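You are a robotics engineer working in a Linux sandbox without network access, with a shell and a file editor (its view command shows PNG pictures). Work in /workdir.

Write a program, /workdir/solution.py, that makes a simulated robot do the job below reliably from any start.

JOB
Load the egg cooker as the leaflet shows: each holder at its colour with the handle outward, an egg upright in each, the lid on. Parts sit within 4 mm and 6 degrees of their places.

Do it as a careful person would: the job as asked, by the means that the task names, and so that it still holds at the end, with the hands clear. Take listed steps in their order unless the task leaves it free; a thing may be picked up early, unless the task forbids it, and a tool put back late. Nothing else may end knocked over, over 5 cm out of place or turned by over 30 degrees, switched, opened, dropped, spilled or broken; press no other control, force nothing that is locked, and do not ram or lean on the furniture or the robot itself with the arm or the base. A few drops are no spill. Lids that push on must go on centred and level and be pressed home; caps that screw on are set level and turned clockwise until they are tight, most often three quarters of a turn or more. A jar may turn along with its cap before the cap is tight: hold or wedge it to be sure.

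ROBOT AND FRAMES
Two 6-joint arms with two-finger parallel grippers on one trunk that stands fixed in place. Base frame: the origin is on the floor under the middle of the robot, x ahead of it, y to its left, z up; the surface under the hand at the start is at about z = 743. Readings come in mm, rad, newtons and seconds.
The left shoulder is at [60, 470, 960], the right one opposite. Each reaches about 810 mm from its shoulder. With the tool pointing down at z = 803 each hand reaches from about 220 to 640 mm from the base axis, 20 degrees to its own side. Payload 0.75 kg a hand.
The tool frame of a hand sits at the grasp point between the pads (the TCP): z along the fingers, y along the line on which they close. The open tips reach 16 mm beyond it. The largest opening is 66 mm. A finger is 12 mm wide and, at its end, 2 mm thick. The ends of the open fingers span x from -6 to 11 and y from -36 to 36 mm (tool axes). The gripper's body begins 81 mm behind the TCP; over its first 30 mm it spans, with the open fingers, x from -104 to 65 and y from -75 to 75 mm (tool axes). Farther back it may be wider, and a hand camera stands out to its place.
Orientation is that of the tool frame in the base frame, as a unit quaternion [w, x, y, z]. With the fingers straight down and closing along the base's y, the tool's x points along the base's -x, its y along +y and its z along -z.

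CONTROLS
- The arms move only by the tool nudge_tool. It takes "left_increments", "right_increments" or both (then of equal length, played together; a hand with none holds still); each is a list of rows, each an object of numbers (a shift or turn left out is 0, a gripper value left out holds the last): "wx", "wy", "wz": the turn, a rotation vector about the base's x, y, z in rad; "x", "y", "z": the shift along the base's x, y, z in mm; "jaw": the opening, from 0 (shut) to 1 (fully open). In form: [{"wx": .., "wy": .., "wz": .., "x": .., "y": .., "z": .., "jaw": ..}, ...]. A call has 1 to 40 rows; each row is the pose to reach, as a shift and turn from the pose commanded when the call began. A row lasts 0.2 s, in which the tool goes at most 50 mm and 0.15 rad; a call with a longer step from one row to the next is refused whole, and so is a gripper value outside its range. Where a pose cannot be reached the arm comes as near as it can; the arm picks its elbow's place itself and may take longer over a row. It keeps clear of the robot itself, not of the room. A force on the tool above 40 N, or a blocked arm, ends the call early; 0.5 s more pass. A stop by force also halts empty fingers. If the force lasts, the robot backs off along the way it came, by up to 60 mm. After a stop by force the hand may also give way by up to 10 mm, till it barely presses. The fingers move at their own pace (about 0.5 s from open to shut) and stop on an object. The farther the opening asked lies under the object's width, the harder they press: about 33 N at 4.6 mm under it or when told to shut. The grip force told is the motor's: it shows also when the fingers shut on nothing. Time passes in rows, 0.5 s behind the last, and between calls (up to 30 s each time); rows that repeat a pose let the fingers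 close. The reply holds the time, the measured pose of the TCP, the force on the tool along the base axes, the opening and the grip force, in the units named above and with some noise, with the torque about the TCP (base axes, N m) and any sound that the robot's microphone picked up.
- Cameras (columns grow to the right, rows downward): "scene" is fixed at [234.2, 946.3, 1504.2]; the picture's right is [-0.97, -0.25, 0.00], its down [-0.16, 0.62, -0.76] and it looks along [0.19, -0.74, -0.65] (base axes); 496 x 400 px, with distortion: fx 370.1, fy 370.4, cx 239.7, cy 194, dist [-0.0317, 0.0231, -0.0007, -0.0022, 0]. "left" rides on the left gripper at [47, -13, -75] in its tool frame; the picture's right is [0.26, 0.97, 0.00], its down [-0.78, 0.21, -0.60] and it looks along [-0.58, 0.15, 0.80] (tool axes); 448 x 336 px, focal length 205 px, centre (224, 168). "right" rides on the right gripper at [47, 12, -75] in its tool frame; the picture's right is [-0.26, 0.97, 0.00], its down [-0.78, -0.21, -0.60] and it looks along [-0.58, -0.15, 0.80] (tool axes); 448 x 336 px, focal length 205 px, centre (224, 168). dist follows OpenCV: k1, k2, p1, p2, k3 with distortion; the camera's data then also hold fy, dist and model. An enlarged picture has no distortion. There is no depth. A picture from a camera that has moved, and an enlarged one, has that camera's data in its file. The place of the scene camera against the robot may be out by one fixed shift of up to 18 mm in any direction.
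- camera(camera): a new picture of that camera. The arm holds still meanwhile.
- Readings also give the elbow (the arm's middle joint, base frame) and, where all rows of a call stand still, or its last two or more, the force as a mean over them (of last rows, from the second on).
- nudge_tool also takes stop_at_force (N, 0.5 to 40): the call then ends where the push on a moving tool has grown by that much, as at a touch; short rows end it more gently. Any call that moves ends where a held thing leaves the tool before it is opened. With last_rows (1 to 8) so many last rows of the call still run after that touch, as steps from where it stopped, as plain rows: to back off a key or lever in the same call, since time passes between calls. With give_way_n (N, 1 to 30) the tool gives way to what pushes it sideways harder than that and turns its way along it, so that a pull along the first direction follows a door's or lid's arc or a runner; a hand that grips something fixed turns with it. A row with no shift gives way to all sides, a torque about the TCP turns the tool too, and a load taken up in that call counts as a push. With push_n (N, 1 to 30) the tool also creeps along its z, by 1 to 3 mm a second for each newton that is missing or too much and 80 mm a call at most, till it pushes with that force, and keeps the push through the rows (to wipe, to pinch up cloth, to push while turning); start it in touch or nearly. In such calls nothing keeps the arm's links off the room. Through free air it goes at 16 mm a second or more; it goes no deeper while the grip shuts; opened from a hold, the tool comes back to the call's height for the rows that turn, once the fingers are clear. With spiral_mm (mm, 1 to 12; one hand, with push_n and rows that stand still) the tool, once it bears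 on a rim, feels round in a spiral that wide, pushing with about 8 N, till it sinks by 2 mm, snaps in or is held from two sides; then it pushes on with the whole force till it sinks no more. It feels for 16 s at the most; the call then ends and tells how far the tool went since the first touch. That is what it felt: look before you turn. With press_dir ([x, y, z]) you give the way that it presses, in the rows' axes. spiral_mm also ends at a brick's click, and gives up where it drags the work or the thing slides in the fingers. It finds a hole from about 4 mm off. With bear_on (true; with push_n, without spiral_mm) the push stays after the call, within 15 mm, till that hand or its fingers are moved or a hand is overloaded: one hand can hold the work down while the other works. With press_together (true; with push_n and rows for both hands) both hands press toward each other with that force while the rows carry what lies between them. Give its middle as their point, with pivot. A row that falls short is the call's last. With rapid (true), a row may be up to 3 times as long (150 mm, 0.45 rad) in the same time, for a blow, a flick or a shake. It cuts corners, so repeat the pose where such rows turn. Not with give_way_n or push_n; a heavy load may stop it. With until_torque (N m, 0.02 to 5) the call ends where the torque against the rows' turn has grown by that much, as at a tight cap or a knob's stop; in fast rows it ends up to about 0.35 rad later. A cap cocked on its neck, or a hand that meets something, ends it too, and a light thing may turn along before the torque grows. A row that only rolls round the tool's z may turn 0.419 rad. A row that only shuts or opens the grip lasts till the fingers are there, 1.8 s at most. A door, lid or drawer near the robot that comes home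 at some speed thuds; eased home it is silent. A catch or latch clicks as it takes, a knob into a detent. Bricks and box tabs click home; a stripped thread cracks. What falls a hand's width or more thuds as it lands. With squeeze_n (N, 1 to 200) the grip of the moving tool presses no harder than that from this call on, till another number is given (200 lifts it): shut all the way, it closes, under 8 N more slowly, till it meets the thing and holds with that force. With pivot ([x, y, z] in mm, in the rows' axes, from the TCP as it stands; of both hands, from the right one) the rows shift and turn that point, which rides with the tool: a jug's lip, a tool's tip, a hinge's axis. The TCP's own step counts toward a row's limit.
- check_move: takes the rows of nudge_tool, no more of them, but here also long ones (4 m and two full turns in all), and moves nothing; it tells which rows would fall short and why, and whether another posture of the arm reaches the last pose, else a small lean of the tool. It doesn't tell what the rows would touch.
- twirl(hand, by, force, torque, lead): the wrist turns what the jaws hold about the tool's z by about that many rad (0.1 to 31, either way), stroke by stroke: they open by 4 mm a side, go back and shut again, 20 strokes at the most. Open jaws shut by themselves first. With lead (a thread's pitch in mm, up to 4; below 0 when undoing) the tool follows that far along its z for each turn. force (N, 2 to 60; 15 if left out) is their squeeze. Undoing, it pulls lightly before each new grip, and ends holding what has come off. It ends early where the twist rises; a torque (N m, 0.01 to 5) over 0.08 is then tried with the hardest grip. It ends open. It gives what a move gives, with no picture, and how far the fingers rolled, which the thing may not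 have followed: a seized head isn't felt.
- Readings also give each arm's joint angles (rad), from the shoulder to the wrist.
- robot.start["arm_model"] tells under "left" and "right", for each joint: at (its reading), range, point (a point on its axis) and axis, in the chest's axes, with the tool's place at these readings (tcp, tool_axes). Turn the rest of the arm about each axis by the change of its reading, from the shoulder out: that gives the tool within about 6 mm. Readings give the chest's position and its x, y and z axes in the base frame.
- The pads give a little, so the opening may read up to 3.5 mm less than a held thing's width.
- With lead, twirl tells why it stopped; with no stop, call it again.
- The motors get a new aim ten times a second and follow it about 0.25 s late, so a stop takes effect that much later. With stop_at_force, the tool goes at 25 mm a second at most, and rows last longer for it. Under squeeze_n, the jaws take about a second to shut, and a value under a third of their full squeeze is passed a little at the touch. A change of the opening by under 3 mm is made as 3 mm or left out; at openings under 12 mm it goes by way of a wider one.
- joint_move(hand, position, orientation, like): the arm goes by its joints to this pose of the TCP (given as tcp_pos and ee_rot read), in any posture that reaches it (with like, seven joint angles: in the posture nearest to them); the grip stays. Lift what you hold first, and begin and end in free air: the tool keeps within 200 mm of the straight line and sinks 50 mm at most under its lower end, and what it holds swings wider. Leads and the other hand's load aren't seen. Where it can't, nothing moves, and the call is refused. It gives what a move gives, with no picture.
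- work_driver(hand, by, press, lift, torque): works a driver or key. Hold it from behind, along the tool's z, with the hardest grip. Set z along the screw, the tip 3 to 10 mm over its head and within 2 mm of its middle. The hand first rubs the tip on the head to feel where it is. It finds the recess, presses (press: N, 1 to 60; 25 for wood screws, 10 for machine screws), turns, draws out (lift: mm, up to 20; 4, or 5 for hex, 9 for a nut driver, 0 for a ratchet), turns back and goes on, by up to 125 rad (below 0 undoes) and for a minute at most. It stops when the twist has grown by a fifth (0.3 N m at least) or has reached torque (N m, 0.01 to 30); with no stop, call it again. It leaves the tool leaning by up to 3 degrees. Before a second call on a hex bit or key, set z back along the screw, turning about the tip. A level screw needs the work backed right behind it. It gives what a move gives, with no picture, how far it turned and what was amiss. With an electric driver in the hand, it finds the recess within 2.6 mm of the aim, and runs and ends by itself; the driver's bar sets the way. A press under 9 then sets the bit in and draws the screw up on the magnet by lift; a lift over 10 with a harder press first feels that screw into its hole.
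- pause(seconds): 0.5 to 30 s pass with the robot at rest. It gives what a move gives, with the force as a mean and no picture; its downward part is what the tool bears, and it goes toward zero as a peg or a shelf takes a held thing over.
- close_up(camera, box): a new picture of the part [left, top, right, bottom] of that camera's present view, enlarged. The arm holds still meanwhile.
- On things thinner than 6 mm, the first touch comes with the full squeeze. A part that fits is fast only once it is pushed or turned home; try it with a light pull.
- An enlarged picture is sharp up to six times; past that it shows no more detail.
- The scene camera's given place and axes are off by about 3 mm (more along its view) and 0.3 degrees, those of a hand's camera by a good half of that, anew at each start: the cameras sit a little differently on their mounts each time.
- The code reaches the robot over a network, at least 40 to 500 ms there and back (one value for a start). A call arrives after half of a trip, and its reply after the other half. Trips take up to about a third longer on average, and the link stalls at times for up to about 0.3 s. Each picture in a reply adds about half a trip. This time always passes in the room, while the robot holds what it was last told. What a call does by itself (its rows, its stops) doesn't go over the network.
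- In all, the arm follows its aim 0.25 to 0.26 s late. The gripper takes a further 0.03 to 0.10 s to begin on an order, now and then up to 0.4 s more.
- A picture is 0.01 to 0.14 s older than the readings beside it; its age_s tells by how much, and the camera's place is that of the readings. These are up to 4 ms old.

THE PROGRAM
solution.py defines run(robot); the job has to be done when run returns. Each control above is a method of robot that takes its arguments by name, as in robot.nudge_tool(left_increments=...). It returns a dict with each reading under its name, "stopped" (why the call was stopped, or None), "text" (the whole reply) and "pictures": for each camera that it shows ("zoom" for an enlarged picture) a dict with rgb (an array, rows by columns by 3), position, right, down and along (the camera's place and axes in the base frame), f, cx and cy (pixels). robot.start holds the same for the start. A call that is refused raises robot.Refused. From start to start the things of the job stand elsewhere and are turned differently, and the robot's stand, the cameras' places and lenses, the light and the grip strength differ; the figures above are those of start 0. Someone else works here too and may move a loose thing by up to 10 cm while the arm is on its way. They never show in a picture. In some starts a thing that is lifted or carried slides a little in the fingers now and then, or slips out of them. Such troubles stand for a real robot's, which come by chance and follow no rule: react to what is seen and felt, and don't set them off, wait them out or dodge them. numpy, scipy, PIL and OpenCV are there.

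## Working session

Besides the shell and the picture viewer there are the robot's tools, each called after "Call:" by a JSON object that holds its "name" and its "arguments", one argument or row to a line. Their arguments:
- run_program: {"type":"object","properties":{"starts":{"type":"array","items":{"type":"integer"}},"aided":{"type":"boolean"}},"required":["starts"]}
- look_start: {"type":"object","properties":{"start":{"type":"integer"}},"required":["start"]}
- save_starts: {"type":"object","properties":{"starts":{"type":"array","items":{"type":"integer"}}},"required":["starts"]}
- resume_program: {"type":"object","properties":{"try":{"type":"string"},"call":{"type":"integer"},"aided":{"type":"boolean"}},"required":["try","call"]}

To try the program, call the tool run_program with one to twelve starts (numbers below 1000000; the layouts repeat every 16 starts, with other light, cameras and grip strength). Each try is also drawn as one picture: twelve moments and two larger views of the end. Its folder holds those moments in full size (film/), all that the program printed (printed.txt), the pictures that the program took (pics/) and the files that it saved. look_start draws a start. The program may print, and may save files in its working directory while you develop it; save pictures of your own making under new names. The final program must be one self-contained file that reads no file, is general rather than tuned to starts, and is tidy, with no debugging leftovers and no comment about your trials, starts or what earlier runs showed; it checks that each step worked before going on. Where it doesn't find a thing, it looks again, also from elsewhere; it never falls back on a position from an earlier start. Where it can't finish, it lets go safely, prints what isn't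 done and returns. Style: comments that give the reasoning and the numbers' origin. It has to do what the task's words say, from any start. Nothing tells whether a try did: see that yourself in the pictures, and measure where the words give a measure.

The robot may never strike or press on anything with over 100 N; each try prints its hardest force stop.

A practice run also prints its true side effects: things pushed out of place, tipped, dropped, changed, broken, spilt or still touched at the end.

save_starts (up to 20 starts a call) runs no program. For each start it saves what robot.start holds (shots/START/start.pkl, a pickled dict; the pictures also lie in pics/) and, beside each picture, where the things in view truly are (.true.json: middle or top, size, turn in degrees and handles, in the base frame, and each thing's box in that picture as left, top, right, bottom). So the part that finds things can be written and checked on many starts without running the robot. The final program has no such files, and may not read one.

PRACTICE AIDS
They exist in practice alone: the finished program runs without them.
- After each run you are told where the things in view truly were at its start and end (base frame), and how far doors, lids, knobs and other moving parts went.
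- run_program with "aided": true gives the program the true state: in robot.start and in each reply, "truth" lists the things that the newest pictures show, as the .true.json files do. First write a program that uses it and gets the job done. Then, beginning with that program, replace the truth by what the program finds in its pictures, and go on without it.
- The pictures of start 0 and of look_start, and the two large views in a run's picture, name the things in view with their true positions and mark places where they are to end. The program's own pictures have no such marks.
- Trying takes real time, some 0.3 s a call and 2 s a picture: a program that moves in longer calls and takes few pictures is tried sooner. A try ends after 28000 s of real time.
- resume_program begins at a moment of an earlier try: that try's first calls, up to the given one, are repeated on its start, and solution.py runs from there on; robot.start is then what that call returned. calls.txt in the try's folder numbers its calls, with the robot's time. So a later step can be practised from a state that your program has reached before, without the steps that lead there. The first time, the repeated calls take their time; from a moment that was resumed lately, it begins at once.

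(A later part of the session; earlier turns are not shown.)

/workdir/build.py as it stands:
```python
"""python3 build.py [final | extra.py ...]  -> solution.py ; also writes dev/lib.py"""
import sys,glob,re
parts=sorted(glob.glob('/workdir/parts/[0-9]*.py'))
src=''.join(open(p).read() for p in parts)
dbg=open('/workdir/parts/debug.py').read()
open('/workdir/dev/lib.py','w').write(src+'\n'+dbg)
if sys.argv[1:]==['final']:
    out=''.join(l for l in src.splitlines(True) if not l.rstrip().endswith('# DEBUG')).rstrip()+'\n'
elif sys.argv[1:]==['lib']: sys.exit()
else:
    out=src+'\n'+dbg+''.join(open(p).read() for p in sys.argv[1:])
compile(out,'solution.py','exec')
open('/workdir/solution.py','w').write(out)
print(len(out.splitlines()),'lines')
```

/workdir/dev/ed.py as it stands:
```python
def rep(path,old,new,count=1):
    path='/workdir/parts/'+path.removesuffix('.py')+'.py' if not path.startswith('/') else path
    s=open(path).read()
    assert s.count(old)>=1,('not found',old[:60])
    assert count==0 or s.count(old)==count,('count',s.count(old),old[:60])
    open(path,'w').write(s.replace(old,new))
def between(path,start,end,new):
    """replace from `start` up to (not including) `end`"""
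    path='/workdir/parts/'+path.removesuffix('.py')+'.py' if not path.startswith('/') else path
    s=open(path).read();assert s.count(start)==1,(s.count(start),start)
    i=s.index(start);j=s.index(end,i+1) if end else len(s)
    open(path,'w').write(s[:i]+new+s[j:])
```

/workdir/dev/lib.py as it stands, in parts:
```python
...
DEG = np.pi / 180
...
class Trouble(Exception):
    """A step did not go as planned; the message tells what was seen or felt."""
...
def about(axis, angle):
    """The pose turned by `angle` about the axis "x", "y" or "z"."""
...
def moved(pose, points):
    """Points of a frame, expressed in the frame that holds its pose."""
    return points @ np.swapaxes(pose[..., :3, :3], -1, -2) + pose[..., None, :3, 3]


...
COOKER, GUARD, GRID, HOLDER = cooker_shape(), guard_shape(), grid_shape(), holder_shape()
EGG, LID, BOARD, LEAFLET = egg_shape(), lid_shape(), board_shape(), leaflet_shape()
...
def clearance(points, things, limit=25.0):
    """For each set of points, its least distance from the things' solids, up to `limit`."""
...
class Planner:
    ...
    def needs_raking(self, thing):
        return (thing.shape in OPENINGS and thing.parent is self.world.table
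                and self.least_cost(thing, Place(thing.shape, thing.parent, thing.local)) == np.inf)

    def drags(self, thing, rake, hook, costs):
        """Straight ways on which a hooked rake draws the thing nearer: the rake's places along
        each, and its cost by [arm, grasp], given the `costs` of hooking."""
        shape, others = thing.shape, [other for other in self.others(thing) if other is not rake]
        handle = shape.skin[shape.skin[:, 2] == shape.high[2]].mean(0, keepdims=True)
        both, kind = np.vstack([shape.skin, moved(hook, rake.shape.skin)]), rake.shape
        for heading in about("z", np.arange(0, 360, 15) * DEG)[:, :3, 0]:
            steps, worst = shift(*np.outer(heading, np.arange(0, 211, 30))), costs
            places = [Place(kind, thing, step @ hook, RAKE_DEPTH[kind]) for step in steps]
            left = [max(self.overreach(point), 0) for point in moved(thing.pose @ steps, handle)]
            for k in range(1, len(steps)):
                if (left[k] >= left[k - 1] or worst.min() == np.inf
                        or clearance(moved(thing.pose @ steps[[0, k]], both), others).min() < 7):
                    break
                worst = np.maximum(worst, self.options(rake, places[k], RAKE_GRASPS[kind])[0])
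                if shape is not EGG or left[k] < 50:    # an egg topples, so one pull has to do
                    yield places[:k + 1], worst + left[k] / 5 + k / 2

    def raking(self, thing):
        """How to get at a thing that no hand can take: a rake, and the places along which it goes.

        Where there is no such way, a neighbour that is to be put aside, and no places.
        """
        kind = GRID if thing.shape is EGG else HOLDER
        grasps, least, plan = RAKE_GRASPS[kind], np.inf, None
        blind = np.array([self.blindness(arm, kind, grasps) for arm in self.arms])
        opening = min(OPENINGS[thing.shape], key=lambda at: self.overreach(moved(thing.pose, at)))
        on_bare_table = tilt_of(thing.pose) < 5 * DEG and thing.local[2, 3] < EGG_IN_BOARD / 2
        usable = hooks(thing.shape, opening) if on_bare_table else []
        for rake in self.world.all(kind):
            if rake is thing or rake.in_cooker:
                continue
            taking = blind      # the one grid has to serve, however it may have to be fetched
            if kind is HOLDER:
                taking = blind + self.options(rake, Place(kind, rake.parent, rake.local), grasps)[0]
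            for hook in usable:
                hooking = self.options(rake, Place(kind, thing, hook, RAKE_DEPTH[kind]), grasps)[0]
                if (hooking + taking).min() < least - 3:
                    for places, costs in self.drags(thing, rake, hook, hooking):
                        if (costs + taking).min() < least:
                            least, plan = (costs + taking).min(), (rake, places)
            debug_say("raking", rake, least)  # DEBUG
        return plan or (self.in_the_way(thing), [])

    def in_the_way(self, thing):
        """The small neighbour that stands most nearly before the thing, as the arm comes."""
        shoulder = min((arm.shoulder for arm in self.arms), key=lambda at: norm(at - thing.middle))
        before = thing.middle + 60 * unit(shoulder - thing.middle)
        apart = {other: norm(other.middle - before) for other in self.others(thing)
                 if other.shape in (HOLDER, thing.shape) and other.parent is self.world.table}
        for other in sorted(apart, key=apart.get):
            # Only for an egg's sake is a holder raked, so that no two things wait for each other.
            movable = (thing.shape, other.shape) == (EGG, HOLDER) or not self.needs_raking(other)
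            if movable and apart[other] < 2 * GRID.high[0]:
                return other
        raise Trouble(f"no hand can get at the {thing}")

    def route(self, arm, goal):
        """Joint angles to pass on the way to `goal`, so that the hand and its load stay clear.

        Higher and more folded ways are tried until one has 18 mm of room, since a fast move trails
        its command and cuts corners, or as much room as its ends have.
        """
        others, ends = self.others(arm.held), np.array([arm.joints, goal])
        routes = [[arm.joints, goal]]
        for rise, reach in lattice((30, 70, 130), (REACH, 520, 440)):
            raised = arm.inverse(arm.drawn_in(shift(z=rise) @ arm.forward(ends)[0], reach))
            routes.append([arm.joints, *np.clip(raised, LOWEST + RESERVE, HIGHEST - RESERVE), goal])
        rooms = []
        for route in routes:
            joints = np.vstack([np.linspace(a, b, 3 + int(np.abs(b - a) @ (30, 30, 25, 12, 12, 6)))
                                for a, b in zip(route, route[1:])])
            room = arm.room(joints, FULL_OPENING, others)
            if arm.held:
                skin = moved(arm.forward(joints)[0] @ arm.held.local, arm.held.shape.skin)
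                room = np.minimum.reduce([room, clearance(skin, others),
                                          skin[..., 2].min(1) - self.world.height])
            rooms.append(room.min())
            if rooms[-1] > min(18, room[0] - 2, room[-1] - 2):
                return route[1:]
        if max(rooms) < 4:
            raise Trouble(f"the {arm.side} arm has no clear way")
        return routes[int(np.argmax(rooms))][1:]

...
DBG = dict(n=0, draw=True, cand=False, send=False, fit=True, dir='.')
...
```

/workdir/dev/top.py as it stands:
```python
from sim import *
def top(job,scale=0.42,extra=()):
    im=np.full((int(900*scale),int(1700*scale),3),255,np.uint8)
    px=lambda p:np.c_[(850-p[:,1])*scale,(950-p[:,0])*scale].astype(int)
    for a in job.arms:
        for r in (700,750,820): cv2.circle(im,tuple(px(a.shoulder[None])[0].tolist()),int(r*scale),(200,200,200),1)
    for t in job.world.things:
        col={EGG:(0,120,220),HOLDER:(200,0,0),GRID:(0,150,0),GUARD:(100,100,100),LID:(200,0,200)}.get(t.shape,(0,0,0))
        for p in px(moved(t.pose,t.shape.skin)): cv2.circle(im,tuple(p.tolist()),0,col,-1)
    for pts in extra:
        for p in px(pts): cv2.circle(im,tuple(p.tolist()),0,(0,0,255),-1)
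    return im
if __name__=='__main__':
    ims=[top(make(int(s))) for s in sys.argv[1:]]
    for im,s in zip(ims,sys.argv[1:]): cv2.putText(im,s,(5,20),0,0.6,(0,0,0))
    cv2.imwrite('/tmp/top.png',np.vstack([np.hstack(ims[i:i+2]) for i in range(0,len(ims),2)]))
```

```bash
cd /workdir && cat > /tmp/e8.py <<'EOF'
import sys; sys.path.insert(0,'/workdir/dev')
from ed import rep,between
rep('6_plan','clearance(moved(thing.pose @ steps[[0, k]], both), others).min() < 7','clearance(moved(thing.pose @ steps[k], both), others) < 7')
rep('6_plan','''        for heading in about("z", np.arange(0, 360, 15) * DEG)[:, :3, 0]:
''','''        if clearance(moved(thing.pose @ hook, kind.skin), others) < 4:
            return
        for heading in about("z", np.arange(0, 360, 15) * DEG)[:, :3, 0]:
''')
rep('6_plan','''        return plan or (self.in_the_way(thing), [])
''','''        # An egg's one pull is worth clearing the way for, if it would end over 30 mm short.
        neighbour = (not plan or kind is GRID and least > 11) and self.in_the_way(thing)
        if not neighbour and not plan:
            raise Trouble(f"no hand can get at the {thing}")
        return (neighbour, []) if neighbour else plan
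''')
between('6_plan','''        for other in sorted(apart, key=apart.get):''','    def route(self','''        near = [other for other in sorted(apart, key=apart.get) if apart[other] < 2 * GRID.high[0]]
        # Only for an egg's sake is a holder raked, so that no two things wait for each other.
        return next((other for other in near if (thing.shape, other.shape) == (EGG, HOLDER)
                     or not self.needs_raking(other)), None)

''')
rep('6_plan','''"""The small neighbour that stands most nearly before the thing, as the arm comes."""''','''"""The first small neighbour on the arm's way to the thing, within a rake's length."""''')
EOF
python3 /tmp/e8.py && python3 build.py final; cd dev; export OMP_NUM_THREADS=1; (python3 gath.py 50048 300127 7 60009 > /tmp/a.txt 2>&1 & python3 gath.py 50002 500007 60001 23 >/tmp/b.txt 2>&1; wait); cat /tmp/a.txt /tmp/b.txt; cd ..; cat > dev/t_long.py <<'EOF'
DBG.update(settle=False, eggs=False, cap=9000)
EOF
python3 build.py dev/t_long.py
```

```text
2343 lines
50048 egg 108 aside red holder 0 1s 50048 red holder 81 by blue holder 5 6s right 12.0 1 now [634.1 -58.  800. ] 25 -> [ 305. -360.]
right 12.0 3  -> [ 275. -240.]
50048 egg 108 aside green holder 0 1s right 18.0 2  -> [ 440. -360.]
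50048 egg 108 by holder grid 5 7s left 4.0 5 right 4.0 1 now [ 677.  -200.1  771.7] -1 -> [320. -30.]
50048 egg 172 aside egg 0 1s right 43.0 1  -> [ 350. -285.]
50048 egg 172 aside egg 0 3s right 43.0 1  -> [ 365. -195.]
50048 egg 172 aside egg 0 4s right 43.0 2  -> [ 425. -270.]
50048 egg 172 by holder grid 7 7s right 4.0 23 right 4.0 20 now [ 697.3 -171.5  771.7] 29 -> [320. -30.]
50048 white holder 98 by green holder 5 10s right 12.0 1 now [595.1 -74.1 800. ] -15 -> [ 275. -120.]
300127 egg 153 aside red holder 0 1s left 12.0 3  -> [320. 480.]
300127 egg 153 aside egg 0 1s right 43.2025 7  -> [275. -75.]
300127 egg 153 aside green holder 0 2s left 12.0 3  -> [290. 630.]
300127 egg 153 aside egg 0 5s right 43.0 3  -> [380. -75.]
300127 egg 153 by holder grid 7 9s 300127 egg no hand can bring the holder grid to its place
7 white holder 147 by black holder 7 9s right 12.0 7 now [ 624.  -126.5  803. ] -21 -> [ 305. -360.]
60009 red holder 72 by green holder 4 10s right 18.0 2 now [ 616.5 -109.   792. ] -16 -> [ 320. -390.]
50002 egg 93 by holder grid 6 2s left 16.0 28 right 4.0 3 now [ 742.1 -506.4  772.7] 8 -> [320.  75.]
50002 egg 98 aside egg 0 2s right 43.0 1  -> [ 320. -405.]
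50002 egg 98 aside red holder 0 2s right 12.0 1  -> [ 275. -300.]
50002 egg 98 by holder grid 3 3s right 44.0 5 now [ 766.2 -341.4  772.7] 42 -> [320.  75.]
500007 egg 108 aside egg 0 1s right 43.0 4  -> [ 275. -270.]
500007 egg 108 aside egg 0 2s right 43.0 2  -> [ 245. -195.]
500007 egg 108 aside red holder 0 3s right 12.0 3  -> [ 410. -270.]
500007 egg 108 aside egg 0 4s right 43.0 1  -> [ 320. -210.]
500007 egg 108 aside egg 0 4s right 43.0 0  -> [ 245. -120.]
500007 egg 108 by holder grid 8 5s left 16.0 14 left 4.0 4 right 4.0 2 now [ 785.  -374.   778.7] 53 -> [320. 150.]
500007 white holder 100 by green holder 2 4s left 18.0 5 now [725.2  94.7 807. ] 79 -> [320. 405.]
500007 white holder 79 by yellow holder 6 7s left 18.0 3 now [581.   53.4 807. ] -16 -> [305. 570.]
60001 white holder 63 by green holder 4 20s right 18.0 2 now [562.4 -51.3 788. ] -24 -> [ 305. -330.]
23 white holder 81 by red holder 7 14s right 18.0 8 now [577.  -74.5 801. ] -30 -> [ 305. -315.]
2495 lines
```

```bash
cd /workdir && cat > /tmp/e9.py <<'EOF'
import sys; sys.path.insert(0,'/workdir/dev')
from ed import rep,between
between('6_plan',"        # An egg's one pull is worth",'    def in_the_way','''        return plan or (self.in_the_way(thing), [])

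''')
between('6_plan','''        near = [other for other in sorted(apart''','    def route(self','''        for other in sorted(apart, key=apart.get):
            # Only for an egg's sake is a holder raked, so that no two things wait for each other.
            may_rake = thing.shape is EGG and other.shape is HOLDER
            if apart[other] < 2 * GRID.high[0] and (may_rake or not self.needs_raking(other)):
                return other
        raise Trouble(f"no hand can get at the {thing}")

''')
EOF
python3 /tmp/e9.py && python3 build.py final && python3 /tmp/names.py | grep -v "unused local"; python3 build.py dev/t_long.py
```

```text
2341 lines
unused top []
unused methods []
unused attrs set()
2493 lines
```

Call:
{"name": "run_program", "arguments": {
  "starts": [300127,50048,50002,920015],
  "aided": false
}}

```text
start 300127: the program ran to its end; ended at 1984 s after 1140 calls; force stops 0; side effects: none; picture: runs/054_start300127/film.png
truly, at the start (base frame, mm): element guard middle [378.0, 703.0, 765.0], turned -129.0 degrees; holder grid middle [713.0, 725.0, 774.0], turned -88.0 degrees; red egg holder middle [662.0, 84.0, 805.0], turned 116.0 degrees; brown egg middle [521.0, -32.0, 782.0], turned -91.0 degrees; yellow egg holder middle [358.0, 317.0, 805.0], turned 113.0 degrees; brown egg middle [520.0, -98.0, 782.0], turned -91.0 degrees; green egg holder middle [690.0, 200.0, 805.0], turned 106.0 degrees; brown egg middle [587.0, -34.0, 782.0], turned -91.0 degrees; blue egg holder middle [401.0, 183.0, 805.0], turned -147.0 degrees; brown egg middle [586.0, -100.0, 782.0], turned -91.0 degrees; white egg holder middle [728.0, 308.0, 805.0], turned 60.0 degrees; brown egg middle [653.0, -36.0, 782.0], turned -91.0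 degrees; black egg holder middle [542.0, 203.0, 805.0], turned 84.0 degrees; brown egg middle [764.0, 27.0, 776.0], turned -101.0 degrees; cooker lid middle [590.0, 925.0, 764.0], turned -11.0 degrees
truly, at the end (base frame, mm): element guard middle [581.0, 437.0, 795.0], turned -91.0 degrees; holder grid middle [580.0, 437.0, 816.0], turned -90.0 degrees; red egg holder middle [537.0, 507.0, 847.0], turned 90.0 degrees; brown egg middle [619.0, 437.0, 824.0], turned 13.0 degrees; yellow egg holder middle [538.0, 439.0, 847.0], turned 90.0 degrees; brown egg middle [620.0, 366.0, 824.0], turned -95.0 degrees; green egg holder middle [536.0, 369.0, 847.0], turned 90.0 degrees; brown egg middle [541.0, 368.0, 824.0], turned -136.0 degrees; blue egg holder middle [624.0, 506.0, 847.0], turned -90.0 degrees; brown egg middle [619.0, 506.0, 824.0], turned 8.0 degrees; white egg holder middle [624.0, 437.0, 847.0], turned -90.0 degrees; brown egg middle [542.0, 507.0, 824.0], turned 172.0 degrees; black egg holder middle [624.0, 366.0, 847.0], turned -90.0 degrees; brown egg middle [542.0, 439.0, 824.0], turned -151.0 degrees; cooker lid middle [582.0, 438.0, 868.0], turned -90.0 degrees
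The egg cooker is loaded.

start 50048: the program ran to its end; ended at 3506 s after 1899 calls; force stops 0; side effects: none; picture: runs/054_start50048/film.png
truly, at the start (base frame, mm): element guard middle [368.0, 327.0, 762.0], turned 39.0 degrees; holder grid middle [661.0, 406.0, 771.0], turned 69.0 degrees; red egg holder middle [738.0, -118.0, 802.0], turned 75.0 degrees; brown egg middle [600.0, -350.0, 780.0], turned -63.0 degrees; yellow egg holder middle [435.0, 96.0, 802.0], turned -119.0 degrees; brown egg middle [630.0, -409.0, 780.0], turned -63.0 degrees; green egg holder middle [649.0, -157.0, 802.0], turned 117.0 degrees; brown egg middle [659.0, -320.0, 780.0], turned -63.0 degrees; blue egg holder middle [561.0, -206.0, 802.0], turned -83.0 degrees; brown egg middle [689.0, -378.0, 780.0], turned -63.0 degrees; white egg holder middle [687.0, 3.0, 802.0], turned -50.0 degrees; brown egg middle [872.0, -215.0, 774.0], turned -164.0 degrees; black egg holder middle [461.0, -148.0, 802.0], turned 152.0 degrees; brown egg middle [797.0, -198.0, 774.0], turned -104.0 degrees; cooker lid middle [764.0, 647.0, 761.0], turned -176.0 degrees
truly, at the end (base frame, mm): element guard middle [582.0, 147.0, 792.0], turned -87.0 degrees; holder grid middle [581.0, 146.0, 813.0], turned 94.0 degrees; red egg holder middle [534.0, 213.0, 844.0], turned 94.0 degrees; brown egg middle [624.0, 78.0, 821.0], turned -26.0 degrees; yellow egg holder middle [540.0, 142.0, 844.0], turned 94.0 degrees; brown egg middle [619.0, 149.0, 821.0], turned -18.0 degrees; green egg holder middle [542.0, 74.0, 844.0], turned 94.0 degrees; brown egg middle [615.0, 219.0, 821.0], turned 41.0 degrees; blue egg holder middle [619.0, 219.0, 844.0], turned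 -87.0 degrees; brown egg middle [546.0, 75.0, 821.0], turned 32.0 degrees; white egg holder middle [624.0, 149.0, 844.0], turned -86.0 degrees; brown egg middle [544.0, 142.0, 821.0], turned 82.0 degrees; black egg holder middle [629.0, 78.0, 844.0], turned -87.0 degrees; brown egg middle [539.0, 214.0, 821.0], turned 11.0 degrees; cooker lid middle [584.0, 145.0, 865.0], turned 94.0 degrees
The egg cooker is loaded.

start 50002: the program ran to its end; ended at 7495 s after 3189 calls; force stops 0; side effects: none; picture: runs/054_start50002/film.png
truly, at the start (base frame, mm): element guard middle [410.0, 389.0, 765.0], turned 1.0 degrees; holder grid middle [830.0, 373.0, 774.0], turned -94.0 degrees; red egg holder middle [660.0, -241.0, 805.0], turned 75.0 degrees; brown egg middle [568.0, -329.0, 783.0], turned -94.0 degrees; yellow egg holder middle [446.0, -43.0, 805.0], turned 114.0 degrees; brown egg middle [564.0, -395.0, 783.0], turned -94.0 degrees; green egg holder middle [669.0, -156.0, 805.0], turned 97.0 degrees; brown egg middle [634.0, -334.0, 783.0], turned -94.0 degrees; blue egg holder middle [474.0, -275.0, 805.0], turned -109.0 degrees; brown egg middle [630.0, -400.0, 783.0], turned -94.0 degrees; white egg holder middle [543.0, -86.0, 805.0], turned -95.0 degrees; brown egg middle [821.0, -317.0, 777.0], turned -6.0 degrees; black egg holder middle [522.0, -188.0, 805.0], turned -48.0 degrees; brown egg middle [826.0, -382.0, 777.0], turned 101.0 degrees; cooker lid middle [789.0, 571.0, 764.0], turned 7.0 degrees
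truly, at the end (base frame, mm): element guard middle [602.0, 93.0, 795.0], turned 88.0 degrees; holder grid middle [603.0, 93.0, 816.0], turned -92.0 degrees; red egg holder middle [277.0, -284.0, 805.0], turned 1.0 degrees; brown egg middle [246.0, -198.0, 777.0], turned -108.0 degrees; yellow egg holder middle [320.0, 453.0, 805.0], turned 31.0 degrees; brown egg middle [562.0, -395.0, 783.0], turned -94.0 degrees; green egg holder middle [427.0, -418.0, 805.0], turned 0.0 degrees; brown egg middle [322.0, -393.0, 777.0], turned -88.0 degrees; blue egg holder middle [648.0, 162.0, 847.0], turned -92.0 degrees; white egg holder middle [646.0, 91.0, 847.0], turned -92.0 degrees; brown egg middle [715.0, -270.0, 770.0], turned 53.0 degrees; black egg holder middle [320.0, -5.0, 805.0], turned 149.0 degrees; brown egg middle [738.0, -525.0, 770.0], turned -142.0 degrees; cooker lid middle [789.0, 571.0, 764.0], turned 7.0 degrees
Trouble: the holder grid is not where the rake should have left it
Trouble: no hand can get at the egg
Trouble: the black holder does not fit its place as it is held
Trouble: the black holder does not fit its place as it is held
Trouble: the black holder does not fit its place as it is held
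Trouble: the black holder does not fit its place as it is held
Trouble: the black holder does not fit its place as it is held
Trouble: the black holder does not fit its place as it is held
Trouble: the black holder does not fit its place as it is held
Trouble: the black holder does not fit its place as it is held
Giving up: nothing more may go in while a part is out of its place
Not in place: the holder for the black mark, the holder for the green mark, the holder for the yellow mark, the holder for the red mark, the egg for the black mark, the egg for the white mark, the egg for the blue mark, the egg for the green mark, the egg for the yellow mark, the egg for the red mark, the lid

start 920015: the program ran to its end; ended at 2697 s after 1460 calls; force stops 0; side effects: none; picture: runs/054_start920015/film.png
truly, at the start (base frame, mm): element guard middle [373.0, 203.0, 765.0], turned -129.0 degrees; holder grid middle [708.0, 226.0, 774.0], turned -88.0 degrees; red egg holder middle [657.0, -416.0, 805.0], turned 116.0 degrees; brown egg middle [517.0, -532.0, 783.0], turned -91.0 degrees; yellow egg holder middle [353.0, -183.0, 805.0], turned 113.0 degrees; brown egg middle [515.0, -598.0, 783.0], turned -91.0 degrees; green egg holder middle [685.0, -300.0, 805.0], turned 106.0 degrees; brown egg middle [583.0, -534.0, 783.0], turned -91.0 degrees; blue egg holder middle [397.0, -317.0, 805.0], turned -147.0 degrees; brown egg middle [581.0, -600.0, 783.0], turned -91.0 degrees; white egg holder middle [723.0, -191.0, 805.0], turned 60.0 degrees; brown egg middle [649.0, -536.0, 783.0], turned -91.0 degrees; black egg holder middle [537.0, -296.0, 805.0], turned 84.0 degrees; brown egg middle [760.0, -472.0, 777.0], turned -101.0 degrees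; cooker lid middle [584.0, 425.0, 764.0], turned -11.0 degrees; egg board middle [582.0, -567.0, 758.0], turned -91.0 degrees
truly, at the end (base frame, mm): element guard middle [577.0, -62.0, 795.0], turned 90.0 degrees; holder grid middle [576.0, -63.0, 816.0], turned -90.0 degrees; red egg holder middle [657.0, -416.0, 805.0], turned 116.0 degrees; brown egg middle [517.0, -532.0, 783.0], turned -91.0 degrees; yellow egg holder middle [353.0, -183.0, 805.0], turned 113.0 degrees; brown egg middle [515.0, -598.0, 783.0], turned -91.0 degrees; green egg holder middle [685.0, -300.0, 805.0], turned 106.0 degrees; brown egg middle [583.0, -534.0, 783.0], turned -91.0 degrees; blue egg holder middle [316.0, -5.0, 805.0], turned 117.0 degrees; brown egg middle [581.0, -600.0, 783.0], turned -91.0 degrees; white egg holder middle [620.0, -63.0, 847.0], turned -91.0 degrees; brown egg middle [649.0, -536.0, 783.0], turned -91.0 degrees; black egg holder middle [618.0, -132.0, 847.0], turned -90.0 degrees; brown egg middle [760.0, -472.0, 777.0], turned -101.0 degrees; cooker lid middle [584.0, 425.0, 764.0], turned -11.0 degrees
Trouble: the blue holder does not fit its place as it is held
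Trouble: the blue holder does not fit its place as it is held
Trouble: the blue holder does not fit its place as it is held
Trouble: the blue holder does not fit its place as it is held
Trouble: the blue holder does not fit its place as it is held
Trouble: the blue holder does not fit its place as it is held
Trouble: the blue holder does not fit its place as it is held
Trouble: the blue holder does not fit its place as it is held
Giving up: nothing more may go in while a part is out of its place
Not in place: the holder for the blue mark, the holder for the green mark, the holder for the yellow mark, the holder for the red mark, the egg for the black mark, the egg for the white mark, the egg for the blue mark, the egg for the green mark, the egg for the yellow mark, the egg for the red mark, the lid
```

```bash
cd /workdir && wc -l parts/* && ls runs | tail -20 && cat runs/054_start920015/log.txt | head -150
```

```text
    94 parts/1_geometry.py
   293 parts/2_shapes.py
   212 parts/3_vision.py
   357 parts/4_belief.py
   265 parts/5_arm.py
   418 parts/6_plan.py
   181 parts/7_look.py
   287 parts/8_transfer.py
   270 parts/9_job.py
   114 parts/debug.py
  2491 total
045_start810011
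045_start810012
045_start810013
046_start920009
046_start920010
046_start920011
046_start920012
046_start920013
046_start920014
046_start920015
046_start920016
046_start920017
046_start920018
046_start920019
046_start920020
053_start810005
054_start300127
054_start50002
054_start50048
054_start920015
   fit#1 scene cooker: q=0.91 hits=384 step=[-9.4 -4.7 11.5] [-0.3 -0.2  0. ] s=2
[16] found cooker [572.8 -56.1 803.5] 0
   fit#2 scene leaflet: q=0.87 hits=140 step=[-0.2 -0.2  0.2] [ 0.1 -0.5  0. ] s=4
[16] found leaflet [ 903.7 -126.5  877.1] 0
   fit#3 scene element guard: q=0.94 hits=321 step=[-0.  -0.1 -0.1] [0.3 0.  0. ] s=2
[16] found element guard [369.1 211.2 764.5] 0
   fit#4 scene holder grid: q=0.82 hits=338 step=[-0.8 -0.9 -1.7] [ 0.1  0.  -0. ] s=2
[16] found holder grid [705.  235.9 773.2] 0
   fit#5 scene lid: q=0.95 hits=189 step=[ 0.3 -0.1  0.8] [-0.1  0.4 -0. ] s=4
[16] found lid [580.1 435.  763.3] 0
   fit#6 scene egg: q=0.98 hits=63 step=[-2.1  4.4  3.3] [-0.   0.   0.7] s=0
[16] found egg [ 758.  -461.7  776. ] 0
   fit#7 scene egg: q=0.78 hits=50 step=[-0.3  1.6  1.1] [-0.   0.   2.8] s=0
[16] found egg [ 517.6 -532.8  776. ] 0
   fit#8 scene egg: q=0.77 hits=49 step=[ 0.2 -0.4 -0.2] [-0.  -0.   2.4] s=0
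[16] found egg [ 584.2 -534.   776. ] 0
   fit#9 scene egg: q=0.82 hits=42 step=[-0.1  0.9  0.6] [-0.   0.   3.7] s=0
[16] found egg [ 515.9 -598.6  776. ] 0
   fit#10 scene egg: q=0.75 hits=38 step=[ 0.2 -0.5 -0.5] [-0.  -0.  -4.1] s=0
[16] found egg [ 582.6 -600.2  776. ] 0
   fit#11 scene holder: q=0.97 hits=151 step=[-0.2 -0.5  0.4] [ 0.1 -0.1  0.1] s=0
[16] found blue holder [ 394.3 -308.5  804.2] 0
   fit#12 scene holder: q=0.93 hits=129 step=[-0.  0. -0.] [-0.1 -0.  -0. ] s=0
[16] found yellow holder [ 350.6 -175.2  804.2] 0
   fit#13 scene holder: q=0.90 hits=122 step=[-2.7  0.2 -2.1] [-0.1 -0.  -0. ] s=1
[16] found red holder [ 655.7 -405.8  804.2] 0
   fit#14 scene holder: q=0.97 hits=95 step=[0.2 0.3 0.3] [-0.1  0.  -0. ] s=0
[16] found white holder [ 720.3 -181.5  804.1] 0
   fit#15 scene holder: q=0.87 hits=101 step=[-2.5 -0.4 -2.1] [-0.1 -0.  -0.1] s=1
[16] found green holder [ 683.1 -289.7  804.1] 0
   fit#16 scene holder: q=0.88 hits=99 step=[-0.1  0.  -0. ] [-0. -0. -0.] s=0
[16] found black holder [ 534.2 -287.6  804.1] 0
[148] cooker [578.4 -61.3 747.2] -90.44945897412255 [ 8. 10.  8.  8. 10.  9.] [3 4 5 0 1 2]
[148] search [ 550.  -261.3  767.6] ['egg board', 'egg']
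[176] search [390.  178.7 767.5] ['egg board', 'egg']
[210] search [ 390.  -340.9  768. ] ['egg board', 'egg']
[235] search [710.   99.  768.2] ['egg board', 'egg']
[274] search [430.  258.9 768.3] ['egg board', 'egg']
[293] search [ 710.  -261.1  768.3] ['egg board', 'egg']
[322] search [ 430.  -141.   768.2] ['egg board', 'egg']
[342] search [ 670.  -381.   768.2] ['egg board', 'egg']
   fit#17 right egg board: q=0.83 hits=75 step=[ 0.  0. -0.] [ 0. -0. -0.] s=0
[359] found egg board [ 585.8 -565.2  758.3] 0
   fit#18 right egg: q=0.86 hits=51 step=[-0.3  0.7  0.8] [0.  0.  0.5] s=0
[359] found egg [ 652.6 -535.   783. ] 0
saved 0 t = 358.6
[359] bring the element guard 0.0 False
saved 1 t = 358.6
[359] plan element guard take [0.  1.4] leave [inf 2.4] -> left 6.8 [335.  60.] lean/roll [-0.  0.] w 4.0 tips [ 0.  0. 20.] 31
   fit#19 left element guard: q=0.93 hits=165 step=[-0.4  0.1  0.4] [ 0.1 -0.  -0. ] s=1
   fit#20 left element guard: q=0.94 hits=118 step=[-0.2 -0.   0.6] [ 0.1  0.1 -0. ] s=2
   fit#21 left element guard: q=0.95 hits=109 step=[-0.2 -0.1  0.2] [ 0.   0.1 -0. ] s=1
[378] bend 162 at grasp [ 0.  -0.7 -0.2 -0.  -0.2  0. ]
[381] closed 3.5 [ 0.4 -0.3 -0.3 -0.1 -0.1 -0. ] 
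   fit#22 left element guard: q=0.98 hits=59 step=[-0.1  0.  -0.4] [ 0.1 -0.1 -0. ] s=0
[384] in hand True 3.5 [ 0.2 -0.  -0.6 -0.1  0.  -0.1] 
[384] put costs 0.06127124183513193
   fit#23 left element guard: q=0.95 hits=57 step=[ 0.   0.  -0.1] [ 0.1 -0.  -0. ] s=0
   fit#24 scene element guard: q=0.80 hits=132 step=[ 0.7 -1.7 -0.9] [0.4 0.3 0. ] s=6
   fit#25 scene element guard: q=0.79 hits=130 step=[ 0.7 -1.7 -0.8] [ 0.3  0.3 -0. ] s=4
[388] in hand True 3.5 [ 0.2 -0.  -0.5  0.3  0.2 -0.1] 
[388] put costs 0.042048040429633865
   fit#26 left element guard: q=0.97 hits=58 step=[-0.  0. -0.] [-0.1 -0.1  0. ] s=0
   fit#27 scene element guard: q=0.83 hits=146 step=[ 0.7 -0.1 -0.5] [0.2 0.2 0.1] s=1
   fit#28 scene element guard: q=0.83 hits=146 step=[ 0.7 -0.1 -0.5] [0.2 0.2 0.1] s=1
[393] in hand True 3.5 [ 0.2  0.  -0.5  0.3  0.2 -0.1] 
[401] hover [ 0.5 -0.4  5.6 -0.  -0.1  0. ]
[401] hover [ 0.5 -0.4  5.6 -0.  -0.1  0. ]
[402] down 0 [-0.3 -0.   0.3 -0.1 -0.1  0.2] [-0.6, 1.9, 3.6]
[403] press 2.5 [-0.7 -0.   0.1  0.1  0.2 -0.1] [-4.3, 6.9, 5.2]
[403] before release 
   fit#29 left element guard: q=0.97 hits=122 step=[ 0.3  0.9 -0.2] [ 0.1 -0.  -0.1] s=0
[410] left True [-0.7  0.3 -0.   0.  -0.  -0.2] 
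saved 2 t = 409.8
[410] plan element guard take [0.  0.3] leave [inf 2.5] -> right 4.4 goal lean/roll [30.  0.] w 44.0 tips [ 0.  0. 22.] 1
   fit#30 right element guard: q=0.91 hits=239 step=[-1.   0.1  0.9] [0.1 0.  0.1] s=3
   fit#31 right element guard: q=0.90 hits=189 step=[ 0.8 -0.5  0.2] [ 0.1 -0.  -0. ] s=3
   fit#32 right element guard: q=0.89 hits=155 step=[-0.1  0.1  0.5] [ 0.1 -0.  -0. ] s=1
[434] bend 121 at grasp [ 0.   0.5 -0.3  0.   0.1  0.1]
[437] closed 43.5 [-0.5  0.3 -0.7  0.2 -0.2  0.1] 
   fit#33 right element guard: q=0.94 hits=107 step=[-0.1 -0.4  0.3] [ 0.6  0.  -0. ] s=0
[440] in hand True 43.5 [ 0.   0.4 -0.1  0.7 -0.1 -0.1] 
[440] put costs 0.38127476941756155
   fit#34 right element guard: q=0.88 hits=100 step=[0.  0.1 0.1] [-0.1  0.   0. ] s=0
   fit#35 scene element guard: q=0.87 hits=164 step=[-0.3  0.4 -2.1] [-0.   0.3  0.2] s=8
   fit#36 scene element guard: q=0.87 hits=165 step=[-0.5  0.4 -2.2] [0.  0.4 0.2] s=4
[456] in hand True 43.5 [-0.   0.5 -0.4  0.5  0.1  0.1] 
[456] put costs 0.33465682272935765
   fit#37 right element guard: q=0.91 hits=104 step=[ 0.  -0.   0.3] [-0.  -0.2 -0.1] s=1
   fit#38 scene element guard: q=0.86 hits=160 step=[ 0.1  0.4 -0.3] [ 0. -0. -0.] s=1
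[459] in hand True 43.5 [ 0.   0.5 -0.2  0.5 -0.1 -0.1] 
[465] hover [-0.1 -0.4 77.4 -0.2 -0.1 -0.2]
[466] down 60.0 [ 0.6 -2.5 53.7 -0.4 -0.   0. ] [0.4, 1.6, -0.8]
   fit#39 right element guard: q=0.93 hits=84 step=[0.  0.  0.2] [ 0.1 -0.  -0.1] s=0
[466] in hand True 43.5 [ 0.   0.5 -0.2  0.6 -0.1 -0.1] 
[470] down 6 [ 2.2 -1.3  1.6 -0.4 -0.3 -0.1] [1.8, 0.1, -0.4]
[476] hover [-0.1 -0.6  3.4  0.   0.   0. ]
[477] down 0 [-0.9  0.2 -0.4  0.2  0.1  0.2] [-4.0, -3.8, 0.1]
[478] press 2.5 [-1.2  0.7  0.6  0.3  0.1  0.3] [-2.9, -1.8, 2.4]
[478] before release 
   fit#40 right element guard: q=0.94 hits=186 step=[ 0.7  0.1 -0.5] [-0.  -0.1  0.2] s=1
[484] left True [-0.6  0.9 -0.1 -0.  -0.   0.5] 
[528] review the element guard 0.25 [-0.9  0.3 -0.3  0.  -0.   0.5]
[528] bring the holder grid 0.0 False
saved 3 t = 528.0
[528] plan holder grid take [2.3 inf] leave [inf 0.9] -> left 8.3 [335.  60.] lean/roll [-42.   0.] w 44.0 tips [ 0.   2.7 37. ] 31
   fit#41 left holder grid: q=0.69 hits=136 step=[ 0.8  1.  -0.7] [ 0. -0. -0.] s=3
   fit#42 left holder grid: q=0.69 hits=137 step=[ 0.9  1.2 -0.6] [ 0.   0.  -0.1] s=1
   fit#43 left holder grid: q=0.76 hits=200 step=[-0.3 -0.1  0.6] [ 0.1  0.  -0.1] s=2
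   fit#44 left holder grid: q=0.75 hits=199 step=[-0.3 -0.2  0.6] [ 0.1  0.  -0.2] s=1
   fit#45 left holder grid: q=0.78 hits=177 step=[ 0.  -0.2  1. ] [ 0.1  0.  -0. ] s=4
   fit#46 left holder grid: q=0.79 hits=179 step=[ 0.  -0.3  0.9] [ 0.1  0.  -0. ] s=3
[561] bend 66 at grasp [ 0.3  0.5  0.1 -0.1  0.1  0.2]
[564] closed 43.2 [ 0.   0.7  0.1 -0.2  0.1  0.1] 
   fit#47 left holder grid: q=0.81 hits=147 step=[ 0.  -0.1 -0.6] [ 0.3 -0.2  0.2] s=0
   fit#48 left holder grid: q=0.81 hits=147 step=[ 0.  -0.1 -0.6] [ 0.3 -0.2  0.2] s=0
[567] in hand True 43.2 [-0.1 -0.  -0.4  0.2  0.1  0.1] 
[567] put costs 0.021157928496709513
   fit#49 left holder grid: q=0.80 hits=144 step=[-0.1  0.1 -0. ] [-0.1  0.1 -0.1] s=0
   fit#50 left holder grid: q=0.79 hits=143 step=[-0.1  0.1 -0. ] [-0.1  0.1 -0.1] s=0
   fit#51 scene holder grid: q=0.74 hits=185 step=[-1.6  0.4 -1.6] [-0.1 -0.1  0. ] s=4
   fit#52 scene holder grid: q=0.73 hits=182 step=[-1.7  0.4 -1.7] [-0.1 -0.1  0. ] s=3
[573] in hand True 43.2 [-0.2  0.2 -0.4  0.1  0.1  0. ] 
[573] put costs 0.020361882541681538
   fit#53 left holder grid: q=0.70 hits=127 step=[-0.1  0.2  0. ] [ 0.1  0.1 -0.1] s=0
   fit#54 left holder grid: q=0.71 hits=129 step=[-0.2  0.2  0. ] [ 0.2  0.1 -0.2] s=0
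   fit#55 scene holder grid: q=0.72 hits=173 step=[-0.3  0.4 -0.3] [-0.1 -0.1 -0.1] s=1
   fit#56 scene holder grid: q=0.72 hits=174 step=[-0.3  0.4 -0.3] [-0.1 -0.1 -0.1] s=1
[579] in hand True 43.2 [-0.2  0.4 -0.4  0.1  0.1 -0. ] 
[586] hover [-0.1 -0.5  5.7 -0.1  0.1  0. ]
[586] hover [-0.1 -0.5  5.7 -0.1  0.1  0. ]
[587] down 0 [ 1.   0.3 -0.5  0.1  0.   0.3] [-1.6, 3.9, 2.3]
[588] press 2.5 [ 1.4  1.  -1.4  0.3 -0.2 -0. ] [-0.7, 1.9, 3.9]
[589] press 4.5 [ 0.6  0.7 -0.8  0.3 -0.1 -0. ] [-0.3, -1.0, 4.2]
[589] before release 
   fit#57 left holder grid: q=0.78 hits=203 step=[ 0.5  0.1 -1.1] [ 0.2 -0.   0.1] s=4
   fit#58 left holder grid: q=0.79 hits=205 step=[ 0.5  0.1 -1.1] [0.2 0.  0.1] s=4
[596] left True [ 1.   1.  -0.3  0.1  0.   0. ] 
saved 4 t = 595.8
[596] plan holder grid take [0.  0.2] leave [inf 0.9] -> right 1.5 goal lean/roll [36.  0.] w 4.0 tips [ 0.  0. 36.] 1
   fit#59 right holder grid: q=0.70 hits=202 step=[-0.8 -0.9 -0.8] [-0.   0.   0.2] s=3
   fit#60 right holder grid: q=0.70 hits=202 step=[-0.8 -1.  -0.8] [0.  0.  0.3] s=1
   fit#61 right holder grid: q=0.73 hits=159 step=[ 0.6 -0.3  0.4] [-0. -0. -0.] s=2
   fit#62 right holder grid: q=0.73 hits=160 step=[ 0.7 -0.3  0.3] [-0.  -0.1 -0. ] s=0
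   fit#63 right holder grid: q=0.71 hits=165 step=[-1.   0.5 -0.4] [-0.  -0.1 -0.1] s=9
   fit#64 right holder grid: q=0.72 hits=167 step=[-1.1  0.5 -0.3] [-0.  -0.1 -0.1] s=0
[620] bend 129 at grasp [-0.6 -0.3 -0.2  0.1  0.1  0.3]
[622] closed 3.2 [-0.1  0.4 -0.  -0.   0.2  0.3] 
   fit#65 right holder grid: q=0.72 hits=99 step=[ 1.2  0.3 -0.4] [-0.5 -0.2 -0.4] s=3
   fit#66 right holder grid: q=0.72 hits=99 step=[ 1.2  0.3 -0.4] [-0.5 -0.3 -0.5] s=2
```

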